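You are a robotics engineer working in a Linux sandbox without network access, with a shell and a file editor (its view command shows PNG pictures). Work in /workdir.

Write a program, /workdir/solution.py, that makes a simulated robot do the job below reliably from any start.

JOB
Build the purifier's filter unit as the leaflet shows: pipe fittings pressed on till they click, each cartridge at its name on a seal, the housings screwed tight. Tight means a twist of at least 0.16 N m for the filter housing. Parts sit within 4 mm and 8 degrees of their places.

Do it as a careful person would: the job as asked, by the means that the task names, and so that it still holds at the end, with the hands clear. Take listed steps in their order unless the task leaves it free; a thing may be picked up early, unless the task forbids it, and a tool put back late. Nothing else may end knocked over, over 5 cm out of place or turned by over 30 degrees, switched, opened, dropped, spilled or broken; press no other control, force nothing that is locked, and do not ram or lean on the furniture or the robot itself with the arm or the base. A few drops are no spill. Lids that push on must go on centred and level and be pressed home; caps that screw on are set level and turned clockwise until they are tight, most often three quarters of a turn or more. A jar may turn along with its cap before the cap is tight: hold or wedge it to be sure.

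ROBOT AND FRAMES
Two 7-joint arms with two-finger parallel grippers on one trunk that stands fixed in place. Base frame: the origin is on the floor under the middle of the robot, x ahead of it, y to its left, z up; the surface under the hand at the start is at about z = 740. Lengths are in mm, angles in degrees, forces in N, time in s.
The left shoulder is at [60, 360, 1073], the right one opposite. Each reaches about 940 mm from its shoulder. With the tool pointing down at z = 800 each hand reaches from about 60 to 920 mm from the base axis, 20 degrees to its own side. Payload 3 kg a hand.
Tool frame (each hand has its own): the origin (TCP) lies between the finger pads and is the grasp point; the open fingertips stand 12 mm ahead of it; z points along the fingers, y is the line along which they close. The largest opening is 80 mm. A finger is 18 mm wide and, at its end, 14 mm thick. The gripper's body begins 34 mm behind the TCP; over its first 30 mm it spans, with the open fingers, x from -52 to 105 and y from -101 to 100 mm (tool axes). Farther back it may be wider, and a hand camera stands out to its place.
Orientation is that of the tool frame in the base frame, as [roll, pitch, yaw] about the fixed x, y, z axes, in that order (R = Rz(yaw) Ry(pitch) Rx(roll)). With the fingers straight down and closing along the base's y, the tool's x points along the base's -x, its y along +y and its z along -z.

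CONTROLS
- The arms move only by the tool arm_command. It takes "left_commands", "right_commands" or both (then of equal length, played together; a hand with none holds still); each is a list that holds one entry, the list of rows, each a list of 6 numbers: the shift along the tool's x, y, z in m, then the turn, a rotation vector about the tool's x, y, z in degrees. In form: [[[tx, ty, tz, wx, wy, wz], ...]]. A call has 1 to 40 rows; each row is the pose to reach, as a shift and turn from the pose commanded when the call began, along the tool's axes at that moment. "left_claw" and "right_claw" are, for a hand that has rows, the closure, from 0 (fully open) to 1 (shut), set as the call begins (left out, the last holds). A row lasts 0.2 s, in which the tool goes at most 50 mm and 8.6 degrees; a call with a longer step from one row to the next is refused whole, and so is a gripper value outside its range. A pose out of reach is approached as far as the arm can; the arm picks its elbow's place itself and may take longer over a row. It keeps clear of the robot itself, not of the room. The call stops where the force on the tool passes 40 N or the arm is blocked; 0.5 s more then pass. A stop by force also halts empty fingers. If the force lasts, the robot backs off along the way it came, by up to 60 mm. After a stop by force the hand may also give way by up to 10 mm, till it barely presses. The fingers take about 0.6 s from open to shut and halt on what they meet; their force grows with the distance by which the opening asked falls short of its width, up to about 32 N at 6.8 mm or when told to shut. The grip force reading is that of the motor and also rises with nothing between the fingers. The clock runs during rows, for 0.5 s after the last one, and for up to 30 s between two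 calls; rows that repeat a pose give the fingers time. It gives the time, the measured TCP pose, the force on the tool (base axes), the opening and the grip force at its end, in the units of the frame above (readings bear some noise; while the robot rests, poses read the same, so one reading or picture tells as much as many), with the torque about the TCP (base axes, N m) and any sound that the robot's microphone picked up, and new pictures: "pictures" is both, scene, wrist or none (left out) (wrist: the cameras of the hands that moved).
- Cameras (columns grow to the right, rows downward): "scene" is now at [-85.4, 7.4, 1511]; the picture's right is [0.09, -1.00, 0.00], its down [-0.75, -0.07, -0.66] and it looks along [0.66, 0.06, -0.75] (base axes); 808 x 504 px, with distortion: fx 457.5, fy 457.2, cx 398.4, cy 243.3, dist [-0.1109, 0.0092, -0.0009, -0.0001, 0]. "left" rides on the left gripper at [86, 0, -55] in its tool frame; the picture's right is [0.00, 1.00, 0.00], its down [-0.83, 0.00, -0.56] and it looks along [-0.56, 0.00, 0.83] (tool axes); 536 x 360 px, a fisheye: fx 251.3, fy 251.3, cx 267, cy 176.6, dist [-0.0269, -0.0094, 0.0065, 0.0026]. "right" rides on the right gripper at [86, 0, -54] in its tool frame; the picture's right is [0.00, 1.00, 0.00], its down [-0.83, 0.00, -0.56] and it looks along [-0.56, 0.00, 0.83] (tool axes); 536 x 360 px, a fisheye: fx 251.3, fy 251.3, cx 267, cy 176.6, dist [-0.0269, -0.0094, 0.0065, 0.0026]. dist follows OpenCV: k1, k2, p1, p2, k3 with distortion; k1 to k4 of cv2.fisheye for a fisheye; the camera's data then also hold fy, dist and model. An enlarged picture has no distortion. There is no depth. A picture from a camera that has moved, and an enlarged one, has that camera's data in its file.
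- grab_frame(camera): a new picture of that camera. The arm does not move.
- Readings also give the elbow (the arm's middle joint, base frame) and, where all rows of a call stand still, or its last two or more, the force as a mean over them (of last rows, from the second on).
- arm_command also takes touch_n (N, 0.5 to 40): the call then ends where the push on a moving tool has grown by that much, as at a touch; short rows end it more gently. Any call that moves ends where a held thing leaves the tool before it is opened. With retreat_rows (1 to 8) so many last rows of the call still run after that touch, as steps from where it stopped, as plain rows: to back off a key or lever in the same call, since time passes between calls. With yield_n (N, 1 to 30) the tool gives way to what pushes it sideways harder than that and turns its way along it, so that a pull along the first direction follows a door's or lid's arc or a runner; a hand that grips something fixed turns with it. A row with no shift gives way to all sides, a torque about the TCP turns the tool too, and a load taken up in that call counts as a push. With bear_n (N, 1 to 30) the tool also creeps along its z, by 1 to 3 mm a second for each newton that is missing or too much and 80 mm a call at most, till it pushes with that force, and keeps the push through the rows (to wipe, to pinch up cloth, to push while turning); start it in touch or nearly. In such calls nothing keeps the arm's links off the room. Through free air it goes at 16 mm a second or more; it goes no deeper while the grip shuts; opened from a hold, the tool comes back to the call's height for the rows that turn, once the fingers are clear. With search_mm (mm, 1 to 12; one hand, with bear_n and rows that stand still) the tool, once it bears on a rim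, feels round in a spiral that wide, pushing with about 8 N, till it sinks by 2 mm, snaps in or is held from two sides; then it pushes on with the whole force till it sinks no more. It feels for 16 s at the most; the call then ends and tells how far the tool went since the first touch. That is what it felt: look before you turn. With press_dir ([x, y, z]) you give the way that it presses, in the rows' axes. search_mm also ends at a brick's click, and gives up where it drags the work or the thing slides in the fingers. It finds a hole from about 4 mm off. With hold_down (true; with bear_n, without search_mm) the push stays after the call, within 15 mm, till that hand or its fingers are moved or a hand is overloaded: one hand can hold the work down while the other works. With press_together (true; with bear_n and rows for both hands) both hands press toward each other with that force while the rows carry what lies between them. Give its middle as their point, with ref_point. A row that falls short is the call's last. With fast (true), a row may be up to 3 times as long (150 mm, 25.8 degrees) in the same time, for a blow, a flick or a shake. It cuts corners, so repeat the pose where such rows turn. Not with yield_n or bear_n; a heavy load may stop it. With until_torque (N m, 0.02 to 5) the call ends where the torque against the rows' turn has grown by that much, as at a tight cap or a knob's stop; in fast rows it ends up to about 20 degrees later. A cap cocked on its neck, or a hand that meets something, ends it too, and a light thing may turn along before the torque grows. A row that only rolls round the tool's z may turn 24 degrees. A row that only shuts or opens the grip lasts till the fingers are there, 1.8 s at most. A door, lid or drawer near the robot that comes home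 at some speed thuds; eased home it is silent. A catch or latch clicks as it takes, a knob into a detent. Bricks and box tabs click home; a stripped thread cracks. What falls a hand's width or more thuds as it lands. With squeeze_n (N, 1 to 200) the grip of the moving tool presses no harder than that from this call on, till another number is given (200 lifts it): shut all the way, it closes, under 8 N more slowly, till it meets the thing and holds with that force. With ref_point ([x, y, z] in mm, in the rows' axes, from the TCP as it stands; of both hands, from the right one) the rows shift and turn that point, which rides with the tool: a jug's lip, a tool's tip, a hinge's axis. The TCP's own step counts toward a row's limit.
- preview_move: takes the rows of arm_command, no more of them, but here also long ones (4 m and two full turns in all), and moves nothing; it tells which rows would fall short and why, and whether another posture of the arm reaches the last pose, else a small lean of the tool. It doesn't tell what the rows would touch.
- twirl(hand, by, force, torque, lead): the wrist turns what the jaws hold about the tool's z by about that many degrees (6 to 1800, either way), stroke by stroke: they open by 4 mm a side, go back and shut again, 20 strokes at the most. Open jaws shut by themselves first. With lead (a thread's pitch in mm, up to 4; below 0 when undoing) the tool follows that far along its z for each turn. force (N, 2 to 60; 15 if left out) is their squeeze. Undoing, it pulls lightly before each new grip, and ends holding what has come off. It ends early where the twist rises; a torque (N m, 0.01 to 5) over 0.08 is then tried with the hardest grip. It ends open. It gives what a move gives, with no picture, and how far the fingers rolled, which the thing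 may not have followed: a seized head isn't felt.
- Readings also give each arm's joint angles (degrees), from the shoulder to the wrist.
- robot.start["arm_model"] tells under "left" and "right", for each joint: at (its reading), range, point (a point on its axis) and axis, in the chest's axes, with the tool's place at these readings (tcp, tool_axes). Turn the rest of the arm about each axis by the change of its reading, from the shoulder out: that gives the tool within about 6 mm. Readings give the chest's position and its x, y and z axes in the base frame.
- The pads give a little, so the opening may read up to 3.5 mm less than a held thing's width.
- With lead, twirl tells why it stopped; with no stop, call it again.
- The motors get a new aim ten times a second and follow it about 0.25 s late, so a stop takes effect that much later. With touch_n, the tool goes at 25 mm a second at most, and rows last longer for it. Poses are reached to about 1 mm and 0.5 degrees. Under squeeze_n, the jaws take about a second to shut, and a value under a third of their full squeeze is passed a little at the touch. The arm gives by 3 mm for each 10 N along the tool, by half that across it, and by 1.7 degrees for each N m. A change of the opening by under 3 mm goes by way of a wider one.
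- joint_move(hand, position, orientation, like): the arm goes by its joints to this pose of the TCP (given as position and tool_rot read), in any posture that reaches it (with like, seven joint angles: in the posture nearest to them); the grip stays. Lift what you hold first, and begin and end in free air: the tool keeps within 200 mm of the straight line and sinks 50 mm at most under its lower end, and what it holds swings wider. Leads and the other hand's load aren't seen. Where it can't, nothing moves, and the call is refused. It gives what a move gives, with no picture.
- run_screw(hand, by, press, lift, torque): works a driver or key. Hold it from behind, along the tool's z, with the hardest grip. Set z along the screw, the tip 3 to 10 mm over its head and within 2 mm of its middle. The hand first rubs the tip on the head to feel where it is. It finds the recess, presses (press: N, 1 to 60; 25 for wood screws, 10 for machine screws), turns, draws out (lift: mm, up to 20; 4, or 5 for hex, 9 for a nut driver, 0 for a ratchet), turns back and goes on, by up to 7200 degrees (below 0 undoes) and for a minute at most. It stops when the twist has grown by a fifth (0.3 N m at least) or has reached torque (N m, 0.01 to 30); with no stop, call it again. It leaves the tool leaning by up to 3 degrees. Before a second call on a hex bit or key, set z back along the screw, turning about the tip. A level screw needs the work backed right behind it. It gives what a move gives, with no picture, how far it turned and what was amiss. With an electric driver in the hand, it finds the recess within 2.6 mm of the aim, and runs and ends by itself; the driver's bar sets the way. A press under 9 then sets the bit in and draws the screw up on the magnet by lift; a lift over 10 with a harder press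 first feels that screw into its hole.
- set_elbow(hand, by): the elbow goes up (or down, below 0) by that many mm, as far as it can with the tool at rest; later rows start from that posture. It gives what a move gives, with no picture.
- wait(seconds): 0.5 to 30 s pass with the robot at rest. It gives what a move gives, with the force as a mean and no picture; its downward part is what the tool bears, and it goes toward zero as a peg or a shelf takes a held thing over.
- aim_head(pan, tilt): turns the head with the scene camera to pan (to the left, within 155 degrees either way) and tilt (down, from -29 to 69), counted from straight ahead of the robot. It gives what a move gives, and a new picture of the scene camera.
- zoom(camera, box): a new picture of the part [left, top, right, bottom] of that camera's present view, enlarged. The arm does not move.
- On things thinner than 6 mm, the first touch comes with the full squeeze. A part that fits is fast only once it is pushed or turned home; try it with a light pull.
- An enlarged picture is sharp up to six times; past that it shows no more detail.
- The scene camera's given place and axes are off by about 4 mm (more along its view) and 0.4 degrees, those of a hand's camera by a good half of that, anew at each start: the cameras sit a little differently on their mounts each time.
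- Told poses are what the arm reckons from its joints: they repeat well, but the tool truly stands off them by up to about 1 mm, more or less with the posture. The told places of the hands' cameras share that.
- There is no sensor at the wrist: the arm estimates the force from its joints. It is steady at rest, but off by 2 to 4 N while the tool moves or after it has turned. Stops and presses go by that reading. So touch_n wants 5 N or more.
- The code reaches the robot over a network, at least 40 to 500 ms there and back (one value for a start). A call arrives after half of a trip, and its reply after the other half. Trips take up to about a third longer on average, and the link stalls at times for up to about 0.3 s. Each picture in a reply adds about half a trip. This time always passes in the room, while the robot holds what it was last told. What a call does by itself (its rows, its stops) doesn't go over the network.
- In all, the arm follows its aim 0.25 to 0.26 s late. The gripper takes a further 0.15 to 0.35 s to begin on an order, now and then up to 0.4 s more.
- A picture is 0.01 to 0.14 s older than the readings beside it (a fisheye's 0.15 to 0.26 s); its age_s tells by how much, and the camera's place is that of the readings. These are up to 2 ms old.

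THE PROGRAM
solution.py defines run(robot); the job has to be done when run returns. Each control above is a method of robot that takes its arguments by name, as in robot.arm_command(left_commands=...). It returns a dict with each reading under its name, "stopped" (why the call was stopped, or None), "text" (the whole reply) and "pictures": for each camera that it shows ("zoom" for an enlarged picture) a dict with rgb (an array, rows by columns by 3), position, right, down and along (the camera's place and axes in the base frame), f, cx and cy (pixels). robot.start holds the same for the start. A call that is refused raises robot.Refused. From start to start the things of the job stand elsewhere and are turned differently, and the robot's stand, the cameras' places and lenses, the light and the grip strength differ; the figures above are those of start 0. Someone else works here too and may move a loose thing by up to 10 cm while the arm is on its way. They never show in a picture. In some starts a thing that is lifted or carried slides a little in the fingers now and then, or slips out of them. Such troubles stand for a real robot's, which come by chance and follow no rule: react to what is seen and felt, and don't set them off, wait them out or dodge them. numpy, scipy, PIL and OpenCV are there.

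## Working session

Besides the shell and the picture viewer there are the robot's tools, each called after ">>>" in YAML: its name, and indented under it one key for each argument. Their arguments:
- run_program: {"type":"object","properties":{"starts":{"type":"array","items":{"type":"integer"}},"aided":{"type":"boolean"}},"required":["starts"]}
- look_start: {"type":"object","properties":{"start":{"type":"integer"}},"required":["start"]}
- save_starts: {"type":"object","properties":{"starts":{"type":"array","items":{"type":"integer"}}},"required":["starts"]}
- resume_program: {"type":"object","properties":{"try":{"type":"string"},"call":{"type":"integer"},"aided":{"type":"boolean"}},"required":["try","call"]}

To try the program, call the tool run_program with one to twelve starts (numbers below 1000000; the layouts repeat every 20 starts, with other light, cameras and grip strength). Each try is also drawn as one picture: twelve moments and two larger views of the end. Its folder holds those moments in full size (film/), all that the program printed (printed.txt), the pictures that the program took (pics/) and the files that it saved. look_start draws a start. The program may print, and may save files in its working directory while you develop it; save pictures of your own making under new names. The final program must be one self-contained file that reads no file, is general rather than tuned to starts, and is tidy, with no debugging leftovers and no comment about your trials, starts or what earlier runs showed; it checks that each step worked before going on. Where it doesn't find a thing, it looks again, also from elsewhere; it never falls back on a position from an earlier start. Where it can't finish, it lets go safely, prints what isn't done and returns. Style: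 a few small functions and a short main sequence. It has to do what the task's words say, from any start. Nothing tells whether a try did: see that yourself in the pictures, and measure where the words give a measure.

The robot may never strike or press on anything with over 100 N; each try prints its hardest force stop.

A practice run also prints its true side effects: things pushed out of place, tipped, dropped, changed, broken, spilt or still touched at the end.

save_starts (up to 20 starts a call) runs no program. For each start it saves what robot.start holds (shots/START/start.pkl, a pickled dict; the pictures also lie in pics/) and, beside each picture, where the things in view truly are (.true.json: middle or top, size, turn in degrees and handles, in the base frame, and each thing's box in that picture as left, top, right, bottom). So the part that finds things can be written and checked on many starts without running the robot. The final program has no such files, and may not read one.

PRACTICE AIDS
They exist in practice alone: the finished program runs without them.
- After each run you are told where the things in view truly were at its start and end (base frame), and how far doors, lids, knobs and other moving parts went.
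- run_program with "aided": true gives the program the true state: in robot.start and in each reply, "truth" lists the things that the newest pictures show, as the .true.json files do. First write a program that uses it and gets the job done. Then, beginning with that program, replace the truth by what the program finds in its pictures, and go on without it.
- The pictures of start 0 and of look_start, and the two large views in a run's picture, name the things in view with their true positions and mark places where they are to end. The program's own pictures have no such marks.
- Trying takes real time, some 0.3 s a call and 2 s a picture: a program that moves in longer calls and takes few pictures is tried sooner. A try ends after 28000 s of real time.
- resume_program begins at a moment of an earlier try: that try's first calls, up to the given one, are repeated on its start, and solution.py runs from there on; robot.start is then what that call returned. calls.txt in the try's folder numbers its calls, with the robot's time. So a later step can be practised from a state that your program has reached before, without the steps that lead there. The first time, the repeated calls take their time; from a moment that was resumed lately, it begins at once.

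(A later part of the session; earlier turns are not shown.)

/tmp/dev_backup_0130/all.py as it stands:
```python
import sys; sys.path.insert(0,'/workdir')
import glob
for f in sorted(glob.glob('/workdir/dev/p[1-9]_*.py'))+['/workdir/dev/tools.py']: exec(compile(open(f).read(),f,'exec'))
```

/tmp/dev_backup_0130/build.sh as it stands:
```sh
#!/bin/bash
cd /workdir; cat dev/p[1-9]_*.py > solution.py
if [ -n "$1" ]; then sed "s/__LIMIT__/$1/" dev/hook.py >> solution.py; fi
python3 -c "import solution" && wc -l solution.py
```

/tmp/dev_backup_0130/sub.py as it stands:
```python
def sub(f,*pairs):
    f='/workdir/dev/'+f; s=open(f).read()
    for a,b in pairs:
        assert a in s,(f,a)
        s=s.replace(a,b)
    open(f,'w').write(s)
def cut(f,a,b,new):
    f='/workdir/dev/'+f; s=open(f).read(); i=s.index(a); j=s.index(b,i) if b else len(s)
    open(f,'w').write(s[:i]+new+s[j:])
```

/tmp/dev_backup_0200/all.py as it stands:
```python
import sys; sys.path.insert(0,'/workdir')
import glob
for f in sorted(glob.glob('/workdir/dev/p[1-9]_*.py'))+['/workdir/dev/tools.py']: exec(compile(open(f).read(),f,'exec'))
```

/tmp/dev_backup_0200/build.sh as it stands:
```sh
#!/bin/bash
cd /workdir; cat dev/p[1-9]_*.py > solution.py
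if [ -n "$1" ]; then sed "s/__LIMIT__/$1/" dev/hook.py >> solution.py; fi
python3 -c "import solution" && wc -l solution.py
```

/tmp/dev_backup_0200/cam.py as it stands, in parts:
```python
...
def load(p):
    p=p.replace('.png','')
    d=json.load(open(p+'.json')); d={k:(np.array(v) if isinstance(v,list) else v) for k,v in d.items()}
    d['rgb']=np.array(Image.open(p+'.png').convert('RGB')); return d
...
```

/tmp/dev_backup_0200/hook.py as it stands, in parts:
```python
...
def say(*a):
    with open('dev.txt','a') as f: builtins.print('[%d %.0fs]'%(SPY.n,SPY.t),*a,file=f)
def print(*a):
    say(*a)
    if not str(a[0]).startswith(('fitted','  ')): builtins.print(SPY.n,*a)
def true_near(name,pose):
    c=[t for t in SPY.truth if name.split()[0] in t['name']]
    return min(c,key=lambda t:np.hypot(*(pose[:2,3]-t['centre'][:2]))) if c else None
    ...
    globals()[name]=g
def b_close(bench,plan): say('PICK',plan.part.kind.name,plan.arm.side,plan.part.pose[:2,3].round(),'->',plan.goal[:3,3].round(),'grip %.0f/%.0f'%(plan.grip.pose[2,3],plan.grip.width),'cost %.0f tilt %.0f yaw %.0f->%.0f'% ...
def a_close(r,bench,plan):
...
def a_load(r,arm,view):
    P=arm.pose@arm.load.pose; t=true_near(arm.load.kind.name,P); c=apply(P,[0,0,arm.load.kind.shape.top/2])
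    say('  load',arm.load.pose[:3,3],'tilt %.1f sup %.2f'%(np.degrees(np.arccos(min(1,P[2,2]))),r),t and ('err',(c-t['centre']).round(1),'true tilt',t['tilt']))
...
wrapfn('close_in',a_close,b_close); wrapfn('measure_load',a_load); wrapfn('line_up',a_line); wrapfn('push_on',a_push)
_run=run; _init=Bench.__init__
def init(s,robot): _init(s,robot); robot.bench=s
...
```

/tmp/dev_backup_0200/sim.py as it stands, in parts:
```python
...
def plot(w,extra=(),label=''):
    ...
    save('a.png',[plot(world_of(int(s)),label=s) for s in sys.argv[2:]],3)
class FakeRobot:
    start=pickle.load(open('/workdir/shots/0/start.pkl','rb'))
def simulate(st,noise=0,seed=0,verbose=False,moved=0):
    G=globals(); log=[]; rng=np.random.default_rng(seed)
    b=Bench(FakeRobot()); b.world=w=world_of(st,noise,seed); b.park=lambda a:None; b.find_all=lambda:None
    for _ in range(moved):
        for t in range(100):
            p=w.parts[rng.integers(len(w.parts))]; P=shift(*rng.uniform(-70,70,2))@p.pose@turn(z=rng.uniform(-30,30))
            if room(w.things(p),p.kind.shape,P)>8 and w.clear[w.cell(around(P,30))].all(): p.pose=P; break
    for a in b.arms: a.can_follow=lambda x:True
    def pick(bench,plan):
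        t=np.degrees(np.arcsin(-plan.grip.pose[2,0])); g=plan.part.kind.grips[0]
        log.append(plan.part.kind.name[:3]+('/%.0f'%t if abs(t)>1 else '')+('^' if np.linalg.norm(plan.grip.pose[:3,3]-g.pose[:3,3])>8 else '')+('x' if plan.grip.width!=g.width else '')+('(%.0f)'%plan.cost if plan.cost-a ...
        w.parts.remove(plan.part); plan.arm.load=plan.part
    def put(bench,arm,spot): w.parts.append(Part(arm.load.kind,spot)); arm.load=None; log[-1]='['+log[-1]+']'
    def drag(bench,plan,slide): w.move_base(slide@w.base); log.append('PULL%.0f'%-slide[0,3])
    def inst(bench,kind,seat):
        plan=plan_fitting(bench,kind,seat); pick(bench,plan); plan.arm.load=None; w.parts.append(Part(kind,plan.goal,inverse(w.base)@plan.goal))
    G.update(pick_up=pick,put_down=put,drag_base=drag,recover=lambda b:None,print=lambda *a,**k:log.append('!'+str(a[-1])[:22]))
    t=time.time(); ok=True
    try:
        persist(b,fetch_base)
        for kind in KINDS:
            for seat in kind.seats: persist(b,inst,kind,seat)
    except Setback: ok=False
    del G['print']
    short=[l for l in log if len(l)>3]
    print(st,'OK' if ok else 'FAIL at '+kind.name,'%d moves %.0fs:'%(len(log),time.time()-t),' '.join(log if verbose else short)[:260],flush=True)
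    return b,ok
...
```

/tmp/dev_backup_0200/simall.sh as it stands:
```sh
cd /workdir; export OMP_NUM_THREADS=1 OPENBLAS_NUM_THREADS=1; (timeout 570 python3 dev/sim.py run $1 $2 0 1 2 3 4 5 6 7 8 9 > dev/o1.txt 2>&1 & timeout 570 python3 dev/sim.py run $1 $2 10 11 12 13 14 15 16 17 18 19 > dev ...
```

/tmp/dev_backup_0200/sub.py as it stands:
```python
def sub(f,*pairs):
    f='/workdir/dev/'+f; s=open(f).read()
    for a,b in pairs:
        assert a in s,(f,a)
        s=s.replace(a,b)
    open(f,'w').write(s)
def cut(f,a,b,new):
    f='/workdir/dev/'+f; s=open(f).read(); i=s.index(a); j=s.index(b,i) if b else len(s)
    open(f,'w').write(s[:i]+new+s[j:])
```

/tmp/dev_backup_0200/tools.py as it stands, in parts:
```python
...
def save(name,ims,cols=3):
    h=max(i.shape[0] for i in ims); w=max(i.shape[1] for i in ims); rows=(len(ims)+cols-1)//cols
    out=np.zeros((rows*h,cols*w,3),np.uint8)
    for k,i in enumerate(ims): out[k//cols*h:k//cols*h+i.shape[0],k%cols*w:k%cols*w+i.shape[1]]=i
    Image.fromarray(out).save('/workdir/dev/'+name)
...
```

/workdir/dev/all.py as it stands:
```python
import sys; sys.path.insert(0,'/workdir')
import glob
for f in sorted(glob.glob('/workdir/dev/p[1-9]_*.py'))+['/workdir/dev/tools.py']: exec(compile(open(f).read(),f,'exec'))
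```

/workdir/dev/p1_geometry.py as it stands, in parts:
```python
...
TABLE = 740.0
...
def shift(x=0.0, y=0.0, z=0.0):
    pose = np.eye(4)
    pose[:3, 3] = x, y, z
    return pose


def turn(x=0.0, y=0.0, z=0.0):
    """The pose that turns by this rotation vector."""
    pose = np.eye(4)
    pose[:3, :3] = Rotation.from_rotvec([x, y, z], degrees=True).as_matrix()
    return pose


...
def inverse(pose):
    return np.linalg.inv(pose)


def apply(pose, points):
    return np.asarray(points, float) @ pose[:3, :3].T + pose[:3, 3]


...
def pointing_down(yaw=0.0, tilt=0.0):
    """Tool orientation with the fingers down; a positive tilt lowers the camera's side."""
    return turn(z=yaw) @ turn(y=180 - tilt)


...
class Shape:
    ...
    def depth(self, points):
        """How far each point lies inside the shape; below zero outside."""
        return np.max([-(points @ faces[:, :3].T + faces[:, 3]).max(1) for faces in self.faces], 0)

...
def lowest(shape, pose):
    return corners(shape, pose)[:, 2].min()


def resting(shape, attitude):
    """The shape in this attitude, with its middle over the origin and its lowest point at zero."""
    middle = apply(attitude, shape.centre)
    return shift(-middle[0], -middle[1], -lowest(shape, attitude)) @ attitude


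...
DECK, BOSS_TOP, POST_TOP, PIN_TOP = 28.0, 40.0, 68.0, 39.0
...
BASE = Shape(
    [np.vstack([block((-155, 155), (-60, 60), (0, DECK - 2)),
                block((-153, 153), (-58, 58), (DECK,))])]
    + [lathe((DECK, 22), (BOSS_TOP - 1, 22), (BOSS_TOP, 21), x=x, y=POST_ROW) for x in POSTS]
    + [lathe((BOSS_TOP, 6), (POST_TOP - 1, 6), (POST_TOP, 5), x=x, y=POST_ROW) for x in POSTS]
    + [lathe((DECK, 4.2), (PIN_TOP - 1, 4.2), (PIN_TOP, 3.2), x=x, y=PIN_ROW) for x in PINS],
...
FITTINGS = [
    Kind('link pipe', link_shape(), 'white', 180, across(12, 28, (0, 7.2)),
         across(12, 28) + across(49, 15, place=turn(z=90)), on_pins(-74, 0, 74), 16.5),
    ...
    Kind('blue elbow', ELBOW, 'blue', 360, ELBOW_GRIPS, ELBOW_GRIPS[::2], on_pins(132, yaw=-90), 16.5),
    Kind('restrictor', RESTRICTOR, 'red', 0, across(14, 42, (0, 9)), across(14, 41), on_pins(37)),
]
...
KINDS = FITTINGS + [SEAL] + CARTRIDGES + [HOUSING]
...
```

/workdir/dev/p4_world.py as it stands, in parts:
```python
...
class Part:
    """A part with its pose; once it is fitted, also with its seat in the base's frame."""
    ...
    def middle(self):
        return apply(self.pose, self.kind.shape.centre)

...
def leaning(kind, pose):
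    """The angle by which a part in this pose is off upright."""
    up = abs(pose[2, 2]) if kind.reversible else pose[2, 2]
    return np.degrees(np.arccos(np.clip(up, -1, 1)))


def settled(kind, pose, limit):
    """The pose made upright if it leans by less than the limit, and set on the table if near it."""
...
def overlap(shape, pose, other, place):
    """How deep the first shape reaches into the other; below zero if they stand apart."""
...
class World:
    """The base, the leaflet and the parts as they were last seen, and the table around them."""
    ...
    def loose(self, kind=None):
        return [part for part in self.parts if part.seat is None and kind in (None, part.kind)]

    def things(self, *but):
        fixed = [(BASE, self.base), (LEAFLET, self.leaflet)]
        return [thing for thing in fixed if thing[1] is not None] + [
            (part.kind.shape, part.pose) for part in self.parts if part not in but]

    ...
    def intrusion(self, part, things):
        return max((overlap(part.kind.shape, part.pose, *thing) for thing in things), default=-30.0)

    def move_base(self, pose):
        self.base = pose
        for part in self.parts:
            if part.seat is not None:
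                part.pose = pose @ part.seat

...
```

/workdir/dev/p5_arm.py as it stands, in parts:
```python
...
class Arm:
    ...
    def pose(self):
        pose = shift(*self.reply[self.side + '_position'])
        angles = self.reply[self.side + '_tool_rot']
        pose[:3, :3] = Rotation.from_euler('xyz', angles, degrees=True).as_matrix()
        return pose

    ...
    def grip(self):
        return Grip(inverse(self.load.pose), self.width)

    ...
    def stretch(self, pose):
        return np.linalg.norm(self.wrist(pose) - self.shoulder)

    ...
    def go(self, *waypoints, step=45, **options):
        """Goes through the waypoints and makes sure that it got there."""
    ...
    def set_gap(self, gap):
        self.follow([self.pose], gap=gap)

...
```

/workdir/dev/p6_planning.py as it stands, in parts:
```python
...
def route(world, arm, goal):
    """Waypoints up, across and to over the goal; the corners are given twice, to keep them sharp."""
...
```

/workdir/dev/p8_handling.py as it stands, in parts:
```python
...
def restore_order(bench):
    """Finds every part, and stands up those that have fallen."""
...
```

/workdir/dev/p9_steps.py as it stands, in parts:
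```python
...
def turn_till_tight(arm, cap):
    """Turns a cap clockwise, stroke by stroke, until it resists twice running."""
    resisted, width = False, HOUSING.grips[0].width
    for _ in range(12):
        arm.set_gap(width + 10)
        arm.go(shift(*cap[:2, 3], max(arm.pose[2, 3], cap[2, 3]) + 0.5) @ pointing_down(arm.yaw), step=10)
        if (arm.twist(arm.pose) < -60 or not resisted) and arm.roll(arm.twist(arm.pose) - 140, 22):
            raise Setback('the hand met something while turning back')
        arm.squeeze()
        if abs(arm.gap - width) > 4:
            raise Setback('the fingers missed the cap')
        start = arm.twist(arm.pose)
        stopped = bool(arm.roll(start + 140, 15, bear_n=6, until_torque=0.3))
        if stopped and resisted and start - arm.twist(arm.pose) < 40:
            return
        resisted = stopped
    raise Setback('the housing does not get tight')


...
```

```bash
cd /workdir/dev
cat > /tmp/e3.py <<'EOF'
exec(open('/workdir/dev/sub.py').read())
sub('p9_steps.py',('''        arm.set_gap(width + 10)
        arm.go(shift(*cap[:2, 3], max(arm.pose[2, 3], cap[2, 3]) + 0.5) @ pointing_down(arm.yaw), step=10)
''','''        over = shift(*cap[:2, 3], max(arm.pose[2, 3], cap[2, 3]) + 0.5)
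        arm.set_gap(width + 10)
        arm.go(over @ pointing_down(arm.yaw), step=10)
'''))
sub('sim.py',
("class FakeRobot:\n","class FakeRobot:\n    class Refused(Exception): pass\n"),
("w.parts.append(Part(arm.load.kind,spot)); arm.load=None; log[-1]='['+log[-1]+']'","w.parts.append(Part(arm.load.kind,settled(arm.load.kind,spot,25))); L=leaning(arm.load.kind,spot); arm.load=None; log[-1]='['+log[-1]+('~%.0f'%L if L>1 else '')+']'"),
("w.parts.remove(plan.part); plan.arm.load=plan.part","w.parts.remove(plan.part); plan.arm.load=Part(plan.part.kind,inverse(plan.grip.pose)); carry(plan)"),
("    def pick(bench,plan):",'''    H=[]
    def carry(plan):
        a=plan.arm; keep=a.reply; P=shift(z=20)@plan.part.pose@plan.grip.pose
        a.reply={a.side+'_position':P[:3,3],a.side+'_tool_rot':Rotation.from_matrix(P[:3,:3]).as_euler('xyz',degrees=True),a.side+'_finger_gap':plan.grip.width}
        R=route(w,a,shift(z=28)@plan.goal@plan.grip.pose); a.reply=keep
        h=[lowest(a.load.kind.shape,p@a.load.pose)-TABLE for p in R]; H.append((np.mean(h),max(h),np.abs(np.diff(h)).sum(),max(a.stretch(p) for p in R)))
    def pick(bench,plan):'''),
("'%d moves %.0fs:'%(len(log),time.time()-t)","'%d moves %.0fs:'%(len(log),time.time()-t),np.mean(H,0)[:3].round(),round(np.max(H,0)[3])"))
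EOF
python3 /tmp/e3.py; bash simall.sh 0 0
```

```text
0 OK 21 moves 12s: [77. 99. 72.] 695 [hou] [hou] [blu^] sea/15
1 OK 21 moves 11s: [ 85. 104.  73.] 692 [sed] [min] [blu/-15^] blu/30 sea/-15
2 OK 19 moves 8s: [ 82. 107.  86.] 707 lin/-15 lin/15 lin/-30 [hou] hou/-30 hou/15
3 OK 25 moves 11s: [74. 95. 65.] 708 [sed] [mem] [lin] [lin] PULL92 ora/30 [hou] blu/15 [res/-50^(188)] sea(92) hou/15
4 OK 20 moves 9s: [ 84. 106.  80.] 700 [lin^] [car] blu/15 res/15 hou/15
5 OK 18 moves 9s: [ 90. 115.  90.] 712 lin/15 blu/-15(98) res/-30 sea/15 hou/15 hou/15 hou/30
6 OK 21 moves 10s: [ 84. 112.  94.] 696 [sed] [hou] ora/15 [hou] hou/15
7 OK 21 moves 9s: [77. 98. 67.] 685 [hou] [mem] [hou] car/15 hou/15
8 OK 21 moves 9s: [ 85. 104.  63.] 704 PULL37 [sed] [car] sea/-15 hou/30 hou/30
9 OK 22 moves 10s: [ 82. 106.  85.] 694 PULL17 lin/30 [sed] [ora/-15x(126)] [blu/15x(124)]
10 OK 21 moves 11s: [75. 98. 74.] 692 ora/-15 [hou] [mem] [hou] hou/15
11 OK 22 moves 11s: [ 77. 101.  74.] 689 [mem] PULL47 [blu/30] [hou]
12 OK 20 moves 12s: [ 83. 101.  65.] 706 [mem] [orax(96)] ora/-30 sea/15
13 OK 21 moves 10s: [ 83. 104.  67.] 679 [lin^] ora/-30 [hou] [sed] sea/-15
14 OK 21 moves 11s: [ 78. 101.  77.] 687 [hou] [hou] [hou] blu/30 sea/15 sea/-15
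15 OK 20 moves 9s: [ 81. 100.  61.] 698 PULL37 [mem] hou/15 hou/15
16 OK 20 moves 10s: [ 86. 111.  91.] 700 [hou] ora/15 [hou] res/15 sea/-30
17 OK 18 moves 9s: [ 83. 104.  74.] 683 lin/30 ora/-15 sea/-15
18 OK 19 moves 10s: [ 86. 108.  75.] 695 lin/15 ora/15 sed/15 min/30 [hou/40]
19 OK 22 moves 10s: [ 82. 111. 100.] 689 lin/-15 [hou] [ora/15] [hou] [hou] sea/15 car/-15
```

```bash
cd /workdir/dev; cat > sim2.py <<'EOF'
import sys; A=sys.argv[1:]; sys.argv=['x','none']
exec(open('/workdir/dev/sim.py').read())
import copy
def rest_poses(kind,rng):
    n=kind.name
    lean={'link pipe':rng.choice([97,97,97,180]),'restrictor':92,'seal':0}.get(n,90)
    spin=0
    if 'elbow' in n: lean,spin=95,rng.choice([0,180,15,165,90])
    return resting(kind.shape,turn(z=rng.uniform(0,360))@turn(x=lean)@turn(z=spin))
G=globals(); states=[]; _p=persist
def grab(b,step,*a):
    r=_p(b,step,*a); states.append((b.world.base.copy(),[Part(p.kind,p.pose.copy(),p.seat) for p in b.world.parts])); return r
fails=[]; tot=0
for st in map(int,A[1:]):
    states.clear(); G['persist']=grab; b,ok=simulate(st); G['persist']=_p; w=b.world; rng=np.random.default_rng(st+100*int(A[0])); todo=[(k,s) for k in KINDS for s in k.seats]
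    for i in rng.choice(18,8,replace=False):
        w.base,parts=states[i]; w.parts=[Part(p.kind,p.pose.copy(),p.seat) for p in parts]; kind,seat=todo[i]; w.setbacks=1
        part=w.loose(kind)[0]; w.parts.remove(part); goal=w.base@seat
        for t in range(300):
            s=rng.uniform(0,1.1); xy=part.pose[:2,3]*(1-s)+goal[:2,3]*s+rng.normal(0,35,2); att=rest_poses(kind,rng)
            deck=BASE.depth(apply(inverse(w.base),[[*xy,750]]))[0]>0
            P=shift(*xy,TABLE+(DECK+.7)*deck)@att
            if w.intrusion(Part(kind,P),w.things())<0.5 and max(overlap(*th,kind.shape,P) for th in w.things())<.5: break
        part=Part(kind,P); w.parts.append(part); log=[]
        def pick(bench,plan):
            T=plan.part.pose@plan.grip.pose; log.append('%s t%.0f c%.0f'%(plan.part.kind.name[:3],np.degrees(np.arcsin(np.clip(-T[2,0],-1,1))),plan.cost)); w.parts.remove(plan.part); plan.arm.load=plan.part
        def put(bench,arm,spot):
            k=arm.load.kind; log[-1]+=' ~%.0f d%.0f'%(leaning(k,spot),lowest(k.shape,spot)-TABLE); w.parts.append(Part(k,settled(k,shift(z=TABLE-lowest(k.shape,spot))@spot,25))); arm.load=None
        def drag(bench,plan,slide): w.move_base(slide@w.base); log.append('PULL')
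        G.update(pick_up=pick,put_down=put,drag_base=drag); t=time.time(); keep=copy.deepcopy(w); res='ok'
        try: restore_order(b)
        except Setback as e: res='FAIL '+str(e)[:20]; fails.append(plot(keep if 0 else w,[(kind.shape,P)],'%d %s'%(st,kind.name)))
        tot+=1
        if res!='ok' or len(log)>1 or 'v' in A[0]: print('  ',st,kind.name[:9],'deck' if deck else 'table',apply(inverse(w.base),part.middle).round(),'lean %.0f'%leaning(kind,P),res,'|'.join(log),'%.0fs'%(time.time()-t),flush=True)
print('fails',len(fails),'of',tot)
if fails: save('f%s.png'%A[1],fails[:9],3)
EOF
cd ..; export OMP_NUM_THREADS=1 OPENBLAS_NUM_THREADS=1; (timeout 570 python3 dev/sim2.py 0 0 1 2 3 4 5 > dev/o1.txt 2>&1 & timeout 570 python3 dev/sim2.py 0 10 11 12 16 17 18 > dev/o2.txt 2>&1; wait); grep -v " OK " dev/o1.txt dev/o2.txt -h | cut -c1-200
```

```text
   0 blue elbo table [  -1. -107.    9.] lean 95 ok hou t0 c12 ~0 d0|mem t0 c13 ~0 d0|blu t-50 c322 ~108 d0|blu t0 c239 ~103 d0|blu t-50 c176 ~19 d0 13s
   0 orange el deck [-64. -18.  38.] lean 95 ok ora t0 c284 ~95 d0|ora t-50 c121 ~10 d0 6s
   0 link pipe table [ 31. -99.  17.] lean 180 FAIL a part does not stay lin t-35 c272 ~120 d1|lin t0 c183 ~118 d0|lin t0 c184 ~116 d0|lin t0 c184 ~114 d0|lin t0 c193 ~112 d0|lin t0 c174 ~110 d0 21s
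   1 link pipe table [ -92. -105.   17.] lean 180 ok lin t20 c221 ~119 d0|lin t-20 c218 ~108 d0|lin t20 c191 ~20 d3 11s
   1 link pipe table [  63. -165.   17.] lean 180 ok lin t-35 c211 ~119 d3|lin t20 c180 ~99 d1|lin t-50 c116 ~19 d0 14s
   2 orange el table [  -9. -187.   12.] lean 95 ok mem t0 c14 ~0 d0|ora t-50 c70 ~10 d0 6s
   2 mineral c table [143.  81.  18.] lean 90 FAIL the base cannot be g  1s
   2 blue elbo table [124. -81.   8.] lean 95 FAIL the blue elbow is in  0s
   2 link pipe table [ -81. -170.    8.] lean 97 ok lin t20 c218 ~100 d0|lin t-50 c110 ~19 d3 6s
   3 orange el table [-66.  79.  12.] lean 95 ok hou t0 c15 ~0 d0|ora t-20 c379 ~90 d0|ora t20 c102 ~10 d0 7s
   3 housing table [193.  54.  26.] lean 90 ok hou t15 c43 ~0 d0|hou t0 c128 ~20 d0 3s
   3 link pipe table [   2. -214.   17.] lean 180 ok lin t20 c226 ~119 d0|lin t0 c225 ~119 d0|lin t-20 c224 ~108 d0|lin t20 c153 ~20 d3 14s
   4 housing table [192.  12.  26.] lean 90 ok hou t15 c49 ~0 d0|hou t0 c139 ~20 d0 2s
   4 link pipe table [  19. -122.   17.] lean 180 FAIL a part does not stay lin t20 c246 ~119 d4|lin t0 c188 ~117 d0|lin t0 c174 ~115 d0|lin t0 c184 ~113 d0|lin t20 c183 ~93 d0|lin t-50 c98 ~14 d0 18s
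   4 membrane  table [-37. -98.  18.] lean 90 FAIL the membrane cartrid  1s
   4 housing table [223. -22.  26.] lean 90 ok hou t0 c286 ~90 d0|hou t20 c32 ~0 d0 2s
   4 housing table [-245.   33.   26.] lean 90 ok hou t0 c28 ~0 d0|hou t20 c80 ~0 d0 4s
   4 mineral c table [154. -82.  18.] lean 90 ok hou t0 c18 ~0 d0|min t0 c301 ~90 d0|min t-35 c65 ~5 d0 3s
   5 sediment  table [141. -97.  18.] lean 90 ok sed t0 c285 ~90 d0|sed t-50 c42 ~0 d0 3s
   5 housing table [-260.   20.   26.] lean 90 ok hou t0 c37 ~0 d0|hou t20 c75 ~0 d0 3s
   5 link pipe deck [-40. -44.  46.] lean 180 ok lin t20 c256 ~120 d4|lin t-20 c185 ~100 d1|lin t-50 c124 ~19 d3 9s
   5 restricto table [ 81. -90.   8.] lean 92 ok sed t0 c11 ~0 d0|res t-35 c289 ~93 d0|res t-50 c56 ~2 d0 3s
fails 5 of 48
   10 housing table [204.  84.  26.] lean 90 ok hou t0 c315 ~90 d0|hou t-20 c54 ~0 d0 1s
   10 housing table [-244.  -18.   26.] lean 90 ok hou t0 c246 ~90 d0|hou t20 c50 ~0 d0 3s
   11 link pipe table [-135.  -92.    8.] lean 97 FAIL the link pipe is in  lin t0 c21 ~0 d0 1s
   11 link pipe deck [-137.  -59.   46.] lean 180 ok lin t20 c231 ~120 d4|lin t-20 c181 ~100 d1|lin t-50 c104 ~20 d0 10s
   11 sediment  table [  80. -105.   18.] lean 90 FAIL the sediment cartrid  1s
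   12 housing table [200.  93.  26.] lean 90 ok hou t20 c270 ~90 d0|hou t20 c33 ~0 d0 3s
   12 orange el table [-128.   72.    9.] lean 95 FAIL the orange elbow is   0s
   12 link pipe table [ -30. -145.    8.] lean 97 ok lin t-20 c201 ~100 d0|lin t-50 c124 ~19 d3 9s
   16 link pipe table [  56. -152.   17.] lean 180 ok lin t-35 c232 ~120 d0|lin t-20 c217 ~108 d0|lin t-50 c150 ~19 d2 11s
   16 sediment  table [  89. -115.   18.] lean 90 ok hou t0 c8 ~0 d0|sed t20 c62 ~0 d0 5s
   16 carbon ca table [-227.  -86.   18.] lean 90 ok hou t0 c17 ~0 d0|car t20 c81 ~0 d0 4s
   16 restricto table [ 46. 203.   8.] lean 92 FAIL there is no room to  sed t0 c25 ~0 d0|PULL|mem t0 c6 ~0 d0|sea t0 c47 ~0 d0|sea t0 c50 ~0 d0|PULL 4s
   17 link pipe deck [-10.  55.  46.] lean 180 ok lin t20 c243 ~119 d0|lin t-20 c220 ~108 d0|lin t-50 c113 ~20 d0 10s
   17 membrane  table [153. 117.  18.] lean 90 ok hou t0 c15 ~0 d0|mem t20 c58 ~0 d0 4s
   17 link pipe table [-102.  107.   17.] lean 180 ok lin t20 c287 ~119 d1|lin t0 c190 ~117 d0|lin t0 c178 ~115 d0|lin t-20 c192 ~95 d0|lin t20 c160 ~20 d4 25s
   18 blue elbo deck [ 13. -22.  41.] lean 95 FAIL the blue elbow is in mem t0 c15 ~0 d0 1s
   18 link pipe table [ 42. 102.  17.] lean 180 FAIL a part does not stay lin t-50 c303 ~119 d0|lin t-20 c233 ~116 d0|lin t20 c232 ~113 d0|lin t0 c227 ~109 d0|lin t0 c228 ~107 d0|lin t0 c228 ~107 d0 2
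   18 mineral c table [-225.  -56.   18.] lean 90 ok hou t0 c21 ~0 d0|min t20 c57 ~0 d0 3s
fails 6 of 48
```

```bash
cd /workdir; cat > /tmp/e4.py <<'EOF'
exec(open('/workdir/dev/sub.py').read())
sub('hook.py',("_run=run;",'''def a_guess(r,w,guess,views):
    p=guess.part; t=true_near(p.kind.name,shift(*p.middle)); say('  GUESS',p.kind.name,round(guess.score,2),p.middle.round(),'lean %.0f'%leaning(p.kind,p.pose),t and ('err',(p.middle-t['centre']).round(1),t['tilt']))
_sg=World.settle_guess
def sg(w,guess,views):
    s0=guess.score; _sg(w,guess,views); say('  level 1',round(s0,2)); a_guess(None,w,guess,views)
World.settle_guess=sg
_fg=World.forget
def fg(w,part): say('  FORGET',part.kind.name,part.middle.round()); _fg(w,part)
World.forget=fg
_run=run;'''),
("np.degrees(np.arcsin(-plan.grip.pose[2,0]))","np.degrees(np.arcsin(np.clip(-(plan.part.pose@plan.grip.pose)[2,0],-1,1)))"),
("c=apply(P,[0,0,arm.load.kind.shape.top/2])","c=apply(P,[0,0,arm.load.kind.shape.top/2]); P[2,2]=max(P[2,2],-1)"))
EOF
python3 /tmp/e4.py; dev/build.sh 99
```

```text
1825 solution.py
```

>>> run_program:
  starts: [20,47,57,63]
  aided: true

```text
start 20: the program ran to its end; ended at 4483 s after 845 calls; force stops 0; side effects: none; picture: runs/014_start20/film.png
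truly, at the start (base frame, mm): filter base middle [683.0, 13.0, 774.0], turned -90.0 degrees; rubber seal middle [479.0, 130.0, 745.0], turned -145.0 degrees; sediment cartridge middle [569.0, -233.0, 776.0], turned -21.0 degrees; rubber seal middle [568.0, -41.0, 745.0], turned 40.0 degrees; carbon cartridge middle [527.0, 293.0, 776.0], turned -108.0 degrees; rubber seal middle [557.0, 177.0, 745.0], turned -178.0 degrees; membrane cartridge middle [583.0, 84.0, 776.0], turned 85.0 degrees; rubber seal middle [405.0, -273.0, 745.0], turned 121.0 degrees; mineral cartridge middle [648.0, -281.0, 776.0], turned -151.0 degrees; filter housing middle [653.0, 265.0, 800.0], turned -149.0 degrees; filter housing middle [745.0, -219.0, 800.0], turned -83.0 degrees; filter housing middle [743.0, 238.0, 800.0], turned -101.0 degrees; filter housing middle [838.0, -296.0, 800.0], turned -135.0 degrees; link pipe middle [528.0, -103.0, 757.0], turned 5.0 degrees; link pipe middle [426.0, 12.0, 757.0], turned 24.0 degrees; link pipe middle [470.0, -103.0, 757.0], turned -95.0 degrees
truly, at the end (base frame, mm): filter base middle [675.0, 14.0, 774.0], turned -93.0 degrees; rubber seal middle [479.0, 130.0, 745.0], turned -145.0 degrees; sediment cartridge middle [569.0, -233.0, 776.0], turned -21.0 degrees; rubber seal middle [568.0, -41.0, 745.0], turned 40.0 degrees; carbon cartridge middle [527.0, 293.0, 776.0], turned -108.0 degrees; rubber seal middle [557.0, 177.0, 745.0], turned -178.0 degrees; membrane cartridge middle [583.0, 84.0, 776.0], turned 85.0 degrees; rubber seal middle [405.0, -273.0, 745.0], turned 121.0 degrees; mineral cartridge middle [648.0, -281.0, 776.0], turned -151.0 degrees; filter housing middle [653.0, 265.0, 800.0], turned -149.0 degrees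; filter housing middle [745.0, -219.0, 800.0], turned -83.0 degrees; filter housing middle [743.0, 238.0, 800.0], turned -101.0 degrees; filter housing middle [838.0, -296.0, 800.0], turned -135.0 degrees; link pipe middle [633.0, 16.0, 785.0], turned 87.0 degrees; link pipe middle [637.0, 90.0, 785.0], turned 87.0 degrees; link pipe middle [482.0, -119.0, 757.0], turned -1.0 degrees
92 setback: the link pipe is not on its seat
173 setback: not found: link pipe
250 setback: not found: link pipe
330 setback: not found: link pipe
433 setback: not found: link pipe
499 setback: not found: link pipe
598 setback: not found: blue elbow
663 setback: not found: blue elbow
742 setback: not found: blue elbow
840 setback: stopped in row 21 (left hand): the held thing left the tool; the commanded pose is now the measured one
840 stopped (too many setbacks); not fitted: link pipe, orange elbow, blue elbow, restrictor, seal, seal, seal, seal, sediment cartridge, carbon cartridge, membrane cartridge, mineral cartridge, housing, housing, housing, housing

start 47: the program ran to its end; ended at 1477 s after 802 calls; force stops 0; side effects: none; picture: runs/014_start47/film.png
truly, at the start (base frame, mm): filter base middle [675.0, 185.0, 774.0], turned -90.0 degrees; rubber seal middle [506.0, 472.0, 745.0], turned -59.0 degrees; sediment cartridge middle [550.0, 97.0, 776.0], turned -22.0 degrees; rubber seal middle [375.0, 16.0, 745.0], turned -132.0 degrees; carbon cartridge middle [701.0, 460.0, 776.0], turned 119.0 degrees; rubber seal middle [351.0, 348.0, 745.0], turned -156.0 degrees; membrane cartridge middle [553.0, 354.0, 776.0], turned -165.0 degrees; rubber seal middle [363.0, -95.0, 745.0], turned 40.0 degrees; mineral cartridge middle [554.0, -104.0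, 776.0], turned 99.0 degrees; filter housing middle [649.0, 385.0, 800.0], turned -86.0 degrees; filter housing middle [663.0, -37.0, 800.0], turned -146.0 degrees; filter housing middle [767.0, 423.0, 800.0], turned 0.0 degrees; filter housing middle [831.0, -98.0, 800.0], turned -15.0 degrees; link pipe middle [505.0, 216.0, 757.0], turned -119.0 degrees; link pipe middle [435.0, 262.0, 757.0], turned 171.0 degrees; link pipe middle [395.0, 141.0, 757.0], turned 91.0 degrees
truly, at the end (base frame, mm): filter base middle [671.0, 185.0, 774.0], turned -91.0 degrees; rubber seal middle [699.0, 295.0, 785.0], turned -166.0 degrees; sediment cartridge middle [699.0, 295.0, 826.0], turned 6.0 degrees; rubber seal middle [694.0, 147.0, 785.0], turned -160.0 degrees; carbon cartridge middle [697.0, 222.0, 826.0], turned 87.0 degrees; rubber seal middle [692.0, 73.0, 785.0], turned 140.0 degrees; membrane cartridge middle [695.0, 147.0, 826.0], turned 178.0 degrees; rubber seal middle [696.0, 222.0, 785.0], turned 82.0 degrees; mineral cartridge middle [693.0, 73.0, 826.0], turned 97.0 degrees; filter housing middle [696.0, 221.0, 828.0], turned 103.0 degrees; filter housing middle [694.0, 147.0, 828.0], turned 61.0 degrees; filter housing middle [698.0, 295.0, 828.0], turned -170.0 degrees; filter housing middle [693.0, 73.0, 828.0], turned -142.0 degrees; link pipe middle [631.0, 260.0, 785.0], turned 89.0 degrees; link pipe middle [627.0, 112.0, 785.0], turned 89.0 degrees; link pipe middle [629.0, 186.0, 785.0], turned 89.0 degrees
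151 setback: no click was heard
232 setback: no click was heard
258 setback: stopped in row 14 (left hand): the held thing left the tool; the commanded pose is now the measured one
285 setback: the way down is blocked

start 57: the program ran to its end; ended at 1306 s after 717 calls; force stops 2, the hardest at 40 N; side effects: none; picture: runs/014_start57/film.png
truly, at the start (base frame, mm): filter base middle [701.0, 42.0, 774.0], turned 75.0 degrees; rubber seal middle [529.0, 154.0, 745.0], turned -150.0 degrees; sediment cartridge middle [520.0, -118.0, 776.0], turned 179.0 degrees; rubber seal middle [408.0, -146.0, 745.0], turned 80.0 degrees; carbon cartridge middle [546.0, 336.0, 776.0], turned -98.0 degrees; rubber seal middle [353.0, 223.0, 745.0], turned 51.0 degrees; membrane cartridge middle [642.0, 309.0, 776.0], turned 95.0 degrees; rubber seal middle [343.0, -92.0, 745.0], turned 97.0 degrees; mineral cartridge middle [527.0, -195.0, 776.0], turned -31.0 degrees; filter housing middle [726.0, 289.0, 800.0], turned -27.0 degrees; filter housing middle [701.0, -234.0, 800.0], turned -84.0 degrees; filter housing middle [829.0, 313.0, 800.0], turned -125.0 degrees; filter housing middle [775.0, -220.0, 800.0], turned 7.0 degrees; link pipe middle [555.0, 25.0, 757.0], turned -2.0 degrees; link pipe middle [552.0, 94.0, 757.0], turned 90.0 degrees; link pipe middle [484.0, -44.0, 757.0], turned -2.0 degrees
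truly, at the end (base frame, mm): filter base middle [702.0, 43.0, 774.0], turned 74.0 degrees; rubber seal middle [650.0, -57.0, 785.0], turned -166.0 degrees; sediment cartridge middle [650.0, -57.0, 826.0], turned 179.0 degrees; rubber seal middle [670.0, 14.0, 785.0], turned 124.0 degrees; carbon cartridge middle [669.0, 14.0, 826.0], turned -95.0 degrees; rubber seal middle [709.0, 157.0, 785.0], turned 142.0 degrees; membrane cartridge middle [689.0, 85.0, 826.0], turned 170.0 degrees; rubber seal middle [689.0, 85.0, 785.0], turned -179.0 degrees; mineral cartridge middle [709.0, 156.0, 826.0], turned -2.0 degrees; filter housing middle [689.0, 85.0, 828.0], turned 131.0 degrees; filter housing middle [649.0, -57.0, 828.0], turned 132.0 degrees; filter housing middle [709.0, 156.0, 828.0], turned 48.0 degrees; filter housing middle [669.0, 14.0, 828.0], turned -153.0 degrees; link pipe middle [743.0, 32.0, 785.0], turned -106.0 degrees; link pipe middle [723.0, -40.0, 785.0], turned 75.0 degrees; link pipe middle [762.0, 103.0, 785.0], turned -106.0 degrees
131 setback: stopped in row 3 (left hand): the held thing left the tool; the commanded pose is now the measured one
364 setback: stopped in row 14 (left hand): the held thing left the tool; the commanded pose is now the measured one

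start 63: the program ran to its end; ended at 1387 s after 820 calls; force stops 0; side effects: none; picture: runs/014_start63/film.png
truly, at the start (base frame, mm): filter base middle [797.0, 44.0, 774.0], turned -89.0 degrees; rubber seal middle [519.0, 167.0, 745.0], turned 114.0 degrees; sediment cartridge middle [664.0, -126.0, 776.0], turned -121.0 degrees; rubber seal middle [551.0, -209.0, 745.0], turned -37.0 degrees; carbon cartridge middle [704.0, 333.0, 776.0], turned -23.0 degrees; rubber seal middle [657.0, 254.0, 745.0], turned 92.0 degrees; membrane cartridge middle [677.0, 185.0, 776.0], turned 7.0 degrees; rubber seal middle [603.0, -227.0, 745.0], turned -176.0 degrees; mineral cartridge middle [713.0, -258.0, 776.0], turned 18.0 degrees; filter housing middle [756.0, 249.0, 800.0], turned -84.0 degrees; filter housing middle [761.0, -177.0, 800.0], turned -172.0 degrees; filter housing middle [808.0, 354.0, 800.0], turned 100.0 degrees; filter housing middle [847.0, -182.0, 800.0], turned -171.0 degrees; link pipe middle [680.0, 28.0, 757.0], turned -10.0 degrees; link pipe middle [686.0, 107.0, 757.0], turned 78.0 degrees; link pipe middle [546.0, -25.0, 757.0], turned 110.0 degrees
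truly, at the end (base frame, mm): filter base middle [713.0, 41.0, 774.0], turned -83.0 degrees; rubber seal middle [722.0, 154.0, 785.0], turned 32.0 degrees; sediment cartridge middle [723.0, 154.0, 826.0], turned -128.0 degrees; rubber seal middle [732.0, 81.0, 785.0], turned -60.0 degrees; carbon cartridge middle [732.0, 81.0, 826.0], turned 29.0 degrees; rubber seal middle [751.0, -65.0, 785.0], turned 38.0 degrees; membrane cartridge middle [741.0, 7.0, 826.0], turned -85.0 degrees; rubber seal middle [741.0, 7.0, 785.0], turned -93.0 degrees; mineral cartridge middle [750.0, -65.0, 826.0], turned 25.0 degrees; filter housing middle [732.0, 81.0, 828.0], turned 94.0 degrees; filter housing middle [741.0, 8.0, 828.0], turned 39.0 degrees; filter housing middle [723.0, 155.0, 828.0], turned -90.0 degrees; filter housing middle [751.0, -66.0, 828.0], turned 52.0 degrees; link pipe middle [662.0, 110.0, 785.0], turned 97.0 degrees; link pipe middle [671.0, 36.0, 785.0], turned 97.0 degrees; link pipe middle [680.0, -37.0, 785.0], turned 97.0 degrees
291 setback: no click was heard
391 setback: things stand otherwise than planned
```

```bash
cd /workdir; cut -c1-200 runs/014_start20/dev.txt | sed -n 1,200p | grep -v "level 1" | head -130
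```

```text
[15 40s] PICK link pipe right [427.  12.] -> [640.  87. 767.] grip 30/12 cost 20 tilt 0 yaw 24->90
[24 74s]   gripped gap 11.4 ('err', array([-0.4, -0.3]))
[27 79s]   load [ 0.17 -0.02 29.58] tilt 0.2 sup 0.91 ('err', array([-0.2,  0.9,  0.4]), 'true tilt', 1)
[27 79s]   FORGET carbon cartridge [526. 291. 776.]
[30 85s]   load [ 0.13 -0.02 29.56] tilt 0.3 sup 0.91 ('err', array([-0.9,  1.4,  0.2]), 'true tilt', 0)
[31 88s]   lined up [640.09  88.68 797.67] ('base err', array([-1. ,  1.4,  0.1]), np.float64(-0.1))
[32 89s]   call {'touch_n': 6} [640.2, 88.4, 798.8] [-2.0, 1.5, 1.0] 11.4  ['heard: snap']
[33 91s]   pushed [ 0.21 -0.28  1.03] heard: snap
[37 97s]    seat link pipe [-0.2 -0.2  1.6] [ 0.  -0.  -0.3] 0.92 0.47
[37 97s] fitted: link pipe
[43 109s] PICK link pipe right [ 528. -102.] -> [639.  13. 767.] grip 30/12 cost 27 tilt -0 yaw 5->90
[51 133s]   gripped gap 11.4 ('err', array([0.2, 0.1]))
[54 139s]   load [ 0.28 -0.08 29.09] tilt 0.3 sup 0.92 ('err', array([-0.7,  0.7,  0. ]), 'true tilt', 0)
[57 143s]   load [ 0.26 -0.08 29.18] tilt 0.4 sup 0.93 ('err', array([-0.1,  0.9,  0.6]), 'true tilt', 0)
[58 145s]   lined up [640.53  14.79 796.63] ('base err', array([-0.3,  1.6, -0.6]), np.float64(-0.1))
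[59 147s]   call {'touch_n': 6} [640.5, 15.1, 805.9] [-0.5, -0.6, 1.5] 11.4 stopped in row 4 (right hand): the force on the tool changed by as much as  []
[60 149s]   call {'bear_n': 20} [640.4, 15.0, 797.7] [-7.6, -6.9, 19.8] 11.4  ['heard: snap']
[60 149s]   pushed [-0.13  0.21  1.07] heard: snap
[64 154s]    seat link pipe [-0.3  0.1  2.1] [ 0.  -0.  -0.3] 0.92 0.47
[64 154s] fitted: link pipe
[69 166s] PICK link pipe left [ 470. -102.] -> [640. -59. 767.] grip 30/12 cost 16 tilt 0 yaw -95->-90
[78 188s]   gripped gap 11.4 ('err', array([ 0.5, -2.1]))
[81 193s]   load [ 1.56  0.01 28.66] tilt 0.2 sup 0.88 ('err', array([ 0.2, -1.1,  1.5]), 'true tilt', 0)
[84 197s]   load [ 1.58  0.07 28.57] tilt 0.4 sup 0.92 ('err', array([ 1. , -1. ,  1.8]), 'true tilt', 0)
[85 199s]   lined up [641.62 -63.66 796.71] ('base err', array([ 0.8, -1.3,  0.1]), np.float64(-0.1))
[86 201s]   call {'touch_n': 6} [641.5, -63.3, 807.6] [-0.2, -0.2, -0.3] 11.4 stopped in row 4 (left hand): the force on the tool changed by as much as w []
[88 215s]   call {'bear_n': 20, 'search_mm': 4} [630.4, -60.6, 797.6] [7.8, 0.0, 8.2] 11.5  ['heard: snap']
[88 215s]   pushed [-11.22   3.06   0.89] heard: snap
[92 220s]    seat link pipe [ 0.   0.1 -0.1] [-0.   0.   3.3] 0.18 0.5
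[92 220s]   FORGET link pipe [642. -62. 785.]
[92 220s] setback: the link pipe is not on its seat
[99 260s]   FORGET housing [649. 260. 800.]
[99 260s]   FORGET housing [738. 233. 800.]
[102 296s]   FORGET seal [557. 174. 745.]
[117 387s]   FORGET blue elbow [546.  27. 756.]
[137 491s]   GUESS link pipe -0.02 [626.  96. 768.] lean 33 ('err', array([-10.6,   5.9, -17. ]), 0)
[147 548s]   GUESS link pipe 0.26 [828. 161. 763.] lean 15 ('err', array([191.4,  71.4, -21.7]), 0)
[154 590s]   GUESS link pipe 0.41 [629. -59. 786.] lean 0 ('err', array([-1.8, -0.8,  0.6]), 0)
[162 641s]   GUESS link pipe 0.39 [835. -77. 757.] lean 0 ('err', array([203.8, -18.5, -28. ]), 0)
[173 695s]   GUESS link pipe 0.35 [833.  -9. 765.] lean 25 ('err', array([198.8, -24.8, -19.6]), 0)
[173 695s] setback: not found: link pipe
[178 756s]   FORGET housing [ 737. -216.  800.]
[193 874s]   FORGET blue elbow [545.  28. 756.]
[206 950s]   GUESS link pipe 0.37 [ 872. -172.  757.] lean 168 ('err', array([ 241.1, -113.5,  -28.2]), 0)
[214 989s]   GUESS link pipe 0.12 [616. -57. 781.] lean 176 ('err', array([-14.9,   1.1,  -4.2]), 0)
[226 1054s]   GUESS link pipe 0.32 [833. -10. 764.] lean 18 ('err', array([198.7, -25.6, -21. ]), 0)
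[232 1090s]   GUESS link pipe 0.25 [829. 147. 761.] lean 12 ('err', array([192.3,  56.7, -23.9]), 0)
[243 1142s]   GUESS link pipe 0.27 [ 834. -113.  767.] lean 34 ('err', array([202.5, -55.2, -17.6]), 0)
[250 1182s]   GUESS link pipe 0.07 [699. -20. 767.] lean 108 ('err', array([ 64.5, -35.8, -17.8]), 0)
[250 1182s] setback: not found: link pipe
[255 1247s]   FORGET housing [649. 260. 800.]
[255 1247s]   FORGET housing [738. 233. 800.]
[259 1285s]   FORGET seal [557. 175. 745.]
[273 1376s]   FORGET blue elbow [545.  27. 756.]
[290 1463s]   GUESS link pipe 0.4 [629. -57. 786.] lean 0 ('err', array([-1.9,  0.6,  0.8]), 0)
[300 1523s]   GUESS link pipe 0.25 [828. 157. 763.] lean 13 ('err', array([190.6,  67.3, -22.1]), 0)
[314 1589s]   GUESS link pipe 0.29 [834. -50. 757.] lean 0 ('err', array([202.8,   8.4, -28. ]), 0)
[321 1635s]   GUESS link pipe -0.04 [632. 116. 763.] lean 90 ('err', array([ -5. ,  26.1, -21.8]), 0)
[330 1686s]   GUESS link pipe 0.34 [ 876. -172.  758.] lean 171 ('err', array([ 244.6, -113.7,  -27.4]), 0)
[330 1686s] setback: not found: link pipe
[334 1750s]   FORGET housing [649. 260. 800.]
[334 1750s]   FORGET housing [738. 233. 800.]
[338 1793s]   FORGET seal [557. 175. 745.]
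[352 1897s]   FORGET blue elbow [545.  28. 756.]
[370 1997s]   GUESS housing 0.54 [742. 238. 800.] lean 0 ('err', array([-0.8, -0.1,  0. ]), 0)
[379 2024s]   GUESS housing 0.51 [ 914. -173.  789.] lean 114 ('err', array([ 76.3, 123.2, -10.8]), 0)
[387 2053s]   GUESS housing -0.11 [709. -76. 787.] lean 122 ('err', array([-36.4, 143.2, -13. ]), 0)
[394 2082s]   GUESS link pipe 0.41 [630. -57. 785.] lean 0 ('err', array([-0.9,  1.3,  0.5]), 0)
[406 2150s]   GUESS housing 0.24 [842. 156. 770.] lean 97 ('err', array([ 99.3, -81.5, -30.4]), 0)
[416 2186s]   GUESS housing 0.09 [669. 169. 806.] lean 141 ('err', array([ 15.9, -96.4,   6.1]), 0)
[425 2221s]   GUESS link pipe 0.25 [828. 158. 764.] lean 12 ('err', array([191.3,  67.8, -20.8]), 0)
[433 2264s]   GUESS housing 0.46 [924. 235. 779.] lean 101 ('err', array([181. ,  -3.5, -21.2]), 0)
[433 2264s] setback: not found: link pipe
[438 2306s]   FORGET housing [ 828. -292.  800.]
[438 2306s]   FORGET housing [ 737. -216.  800.]
[449 2365s]   GUESS housing 0.71 [ 838. -297.  800.] lean 0 ('err', array([ 0.4, -0.9,  0. ]), 0)
[475 2531s]   GUESS housing 0.61 [ 745. -217.  800.] lean 0 ('err', array([-0.4,  1.7,  0. ]), 0)
[480 2553s]   FORGET housing [ 839. -302.  800.]
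[486 2596s]   FORGET orange elbow [ 784. -158.  756.]
[492 2633s]   GUESS orange elbow 0.73 [ 777. -156.  756.] lean 0 None
[499 2668s]   GUESS link pipe 0.47 [630. -56. 787.] lean 0 ('err', array([-0.8,  2.3,  1.6]), 0)
[499 2668s] setback: not found: link pipe
[504 2734s]   FORGET housing [ 737. -216.  800.]
[504 2734s]   FORGET housing [ 828. -292.  800.]
[513 2792s]   GUESS housing 0.57 [ 838. -295.  800.] lean 0 ('err', array([-0.4,  0.6,  0. ]), 0)
[532 2944s]   FORGET blue elbow [546.  24. 756.]
[540 2994s]   GUESS housing 0.53 [ 745. -217.  800.] lean 0 ('err', array([-0.1,  1.6,  0. ]), 0)
[550 3059s]   GUESS housing -0.53 [ 848. -295.  802.] lean 158 ('err', array([9.6, 0.6, 1.9]), 0)
[558 3086s]   GUESS housing 0.56 [ 745. -217.  800.] lean 0 ('err', array([-0.5,  1.5,  0. ]), 0)
[570 3134s]   GUESS housing 0.4 [849. 180. 789.] lean 126 ('err', array([105.9, -58.1, -10.8]), 0)
[581 3174s]   GUESS housing -0.02 [697. -91. 805.] lean 17 ('err', array([-47.7, 127.6,   4.9]), 0)
[588 3203s]   GUESS link pipe 0.47 [630. -56. 786.] lean 0 ('err', array([-0.8,  2.1,  1.1]), 0)
[598 3264s]   GUESS housing 0.52 [ 745. -217.  800.] lean 0 ('err', array([-0.2,  1.8,  0. ]), 0)
[598 3264s] setback: not found: blue elbow
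[637 3441s]   GUESS blue elbow -0.08 [662. -37. 759.] lean 130 None
[645 3496s]   GUESS blue elbow 0.37 [ 762. -380.  757.] lean 142 None
[655 3537s]   GUESS blue elbow 0.26 [545.  29. 756.] lean 0 None
[663 3579s]   GUESS blue elbow 0.37 [547.  26. 756.] lean 0 None
[663 3579s] setback: not found: blue elbow
[702 3760s]   GUESS blue elbow 0.02 [608. 113. 786.] lean 0 None
[709 3797s]   GUESS blue elbow 0.03 [659. -34. 766.] lean 46 None
[719 3860s]   GUESS blue elbow 0.38 [ 762. -380.  757.] lean 140 None
[726 3892s]   GUESS blue elbow 0.38 [545.  28. 756.] lean 0 None
[735 3939s]   GUESS blue elbow 0.25 [544.  28. 756.] lean 0 None
[742 3978s]   GUESS blue elbow 0.05 [546.  22. 762.] lean 42 None
[742 3978s] setback: not found: blue elbow
[779 4155s]   GUESS blue elbow 0.13 [660. -31. 765.] lean 57 None
[786 4204s]   GUESS blue elbow 0.44 [545.  27. 756.] lean 0 None
[796 4257s]   GUESS blue elbow 0.37 [ 764. -381.  758.] lean 151 None
[805 4300s]   GUESS blue elbow 0.0 [608. 113. 786.] lean 0 None
[813 4341s]   GUESS blue elbow 0.39 [547.  27. 756.] lean 0 None
[821 4383s]   GUESS blue elbow 0.07 [546.  23. 763.] lean 40 None
[829 4425s]   GUESS blue elbow -0.04 [586.  97. 760.] lean 144 None
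[830 4425s] PICK link pipe left [629. -61.] -> [ 430. -140.  740.] grip 37/12 cost 73 tilt 0 yaw -92->30
[838 4463s]   gripped gap 11.2 ('err', array([-0.1, -1. ]))
[839 4464s]   call {} [630.2, -58.4, 826.3] [1.3, 0.3, 0.1] 11.2  ['heard: pop']
[840 4469s]   call {} [431.5, -140.5, 803.0] [-2.2, 1.6, -4.5] 0.0 stopped in row 21 (left hand): the held thing left the tool; the commanded  []
[840 4469s] setback: stopped in row 21 (left hand): the held thing left the tool; the commanded pose is now the measured one
[840 4469s] stopped (too many setbacks); not fitted: link pipe, orange elbow, blue elbow, restrictor, seal, seal, seal, seal, sediment cartridge, carbon cartridge, membrane cartridge, mineral cartridg
[845 4483s] end; real 5792 cpu 2226
```

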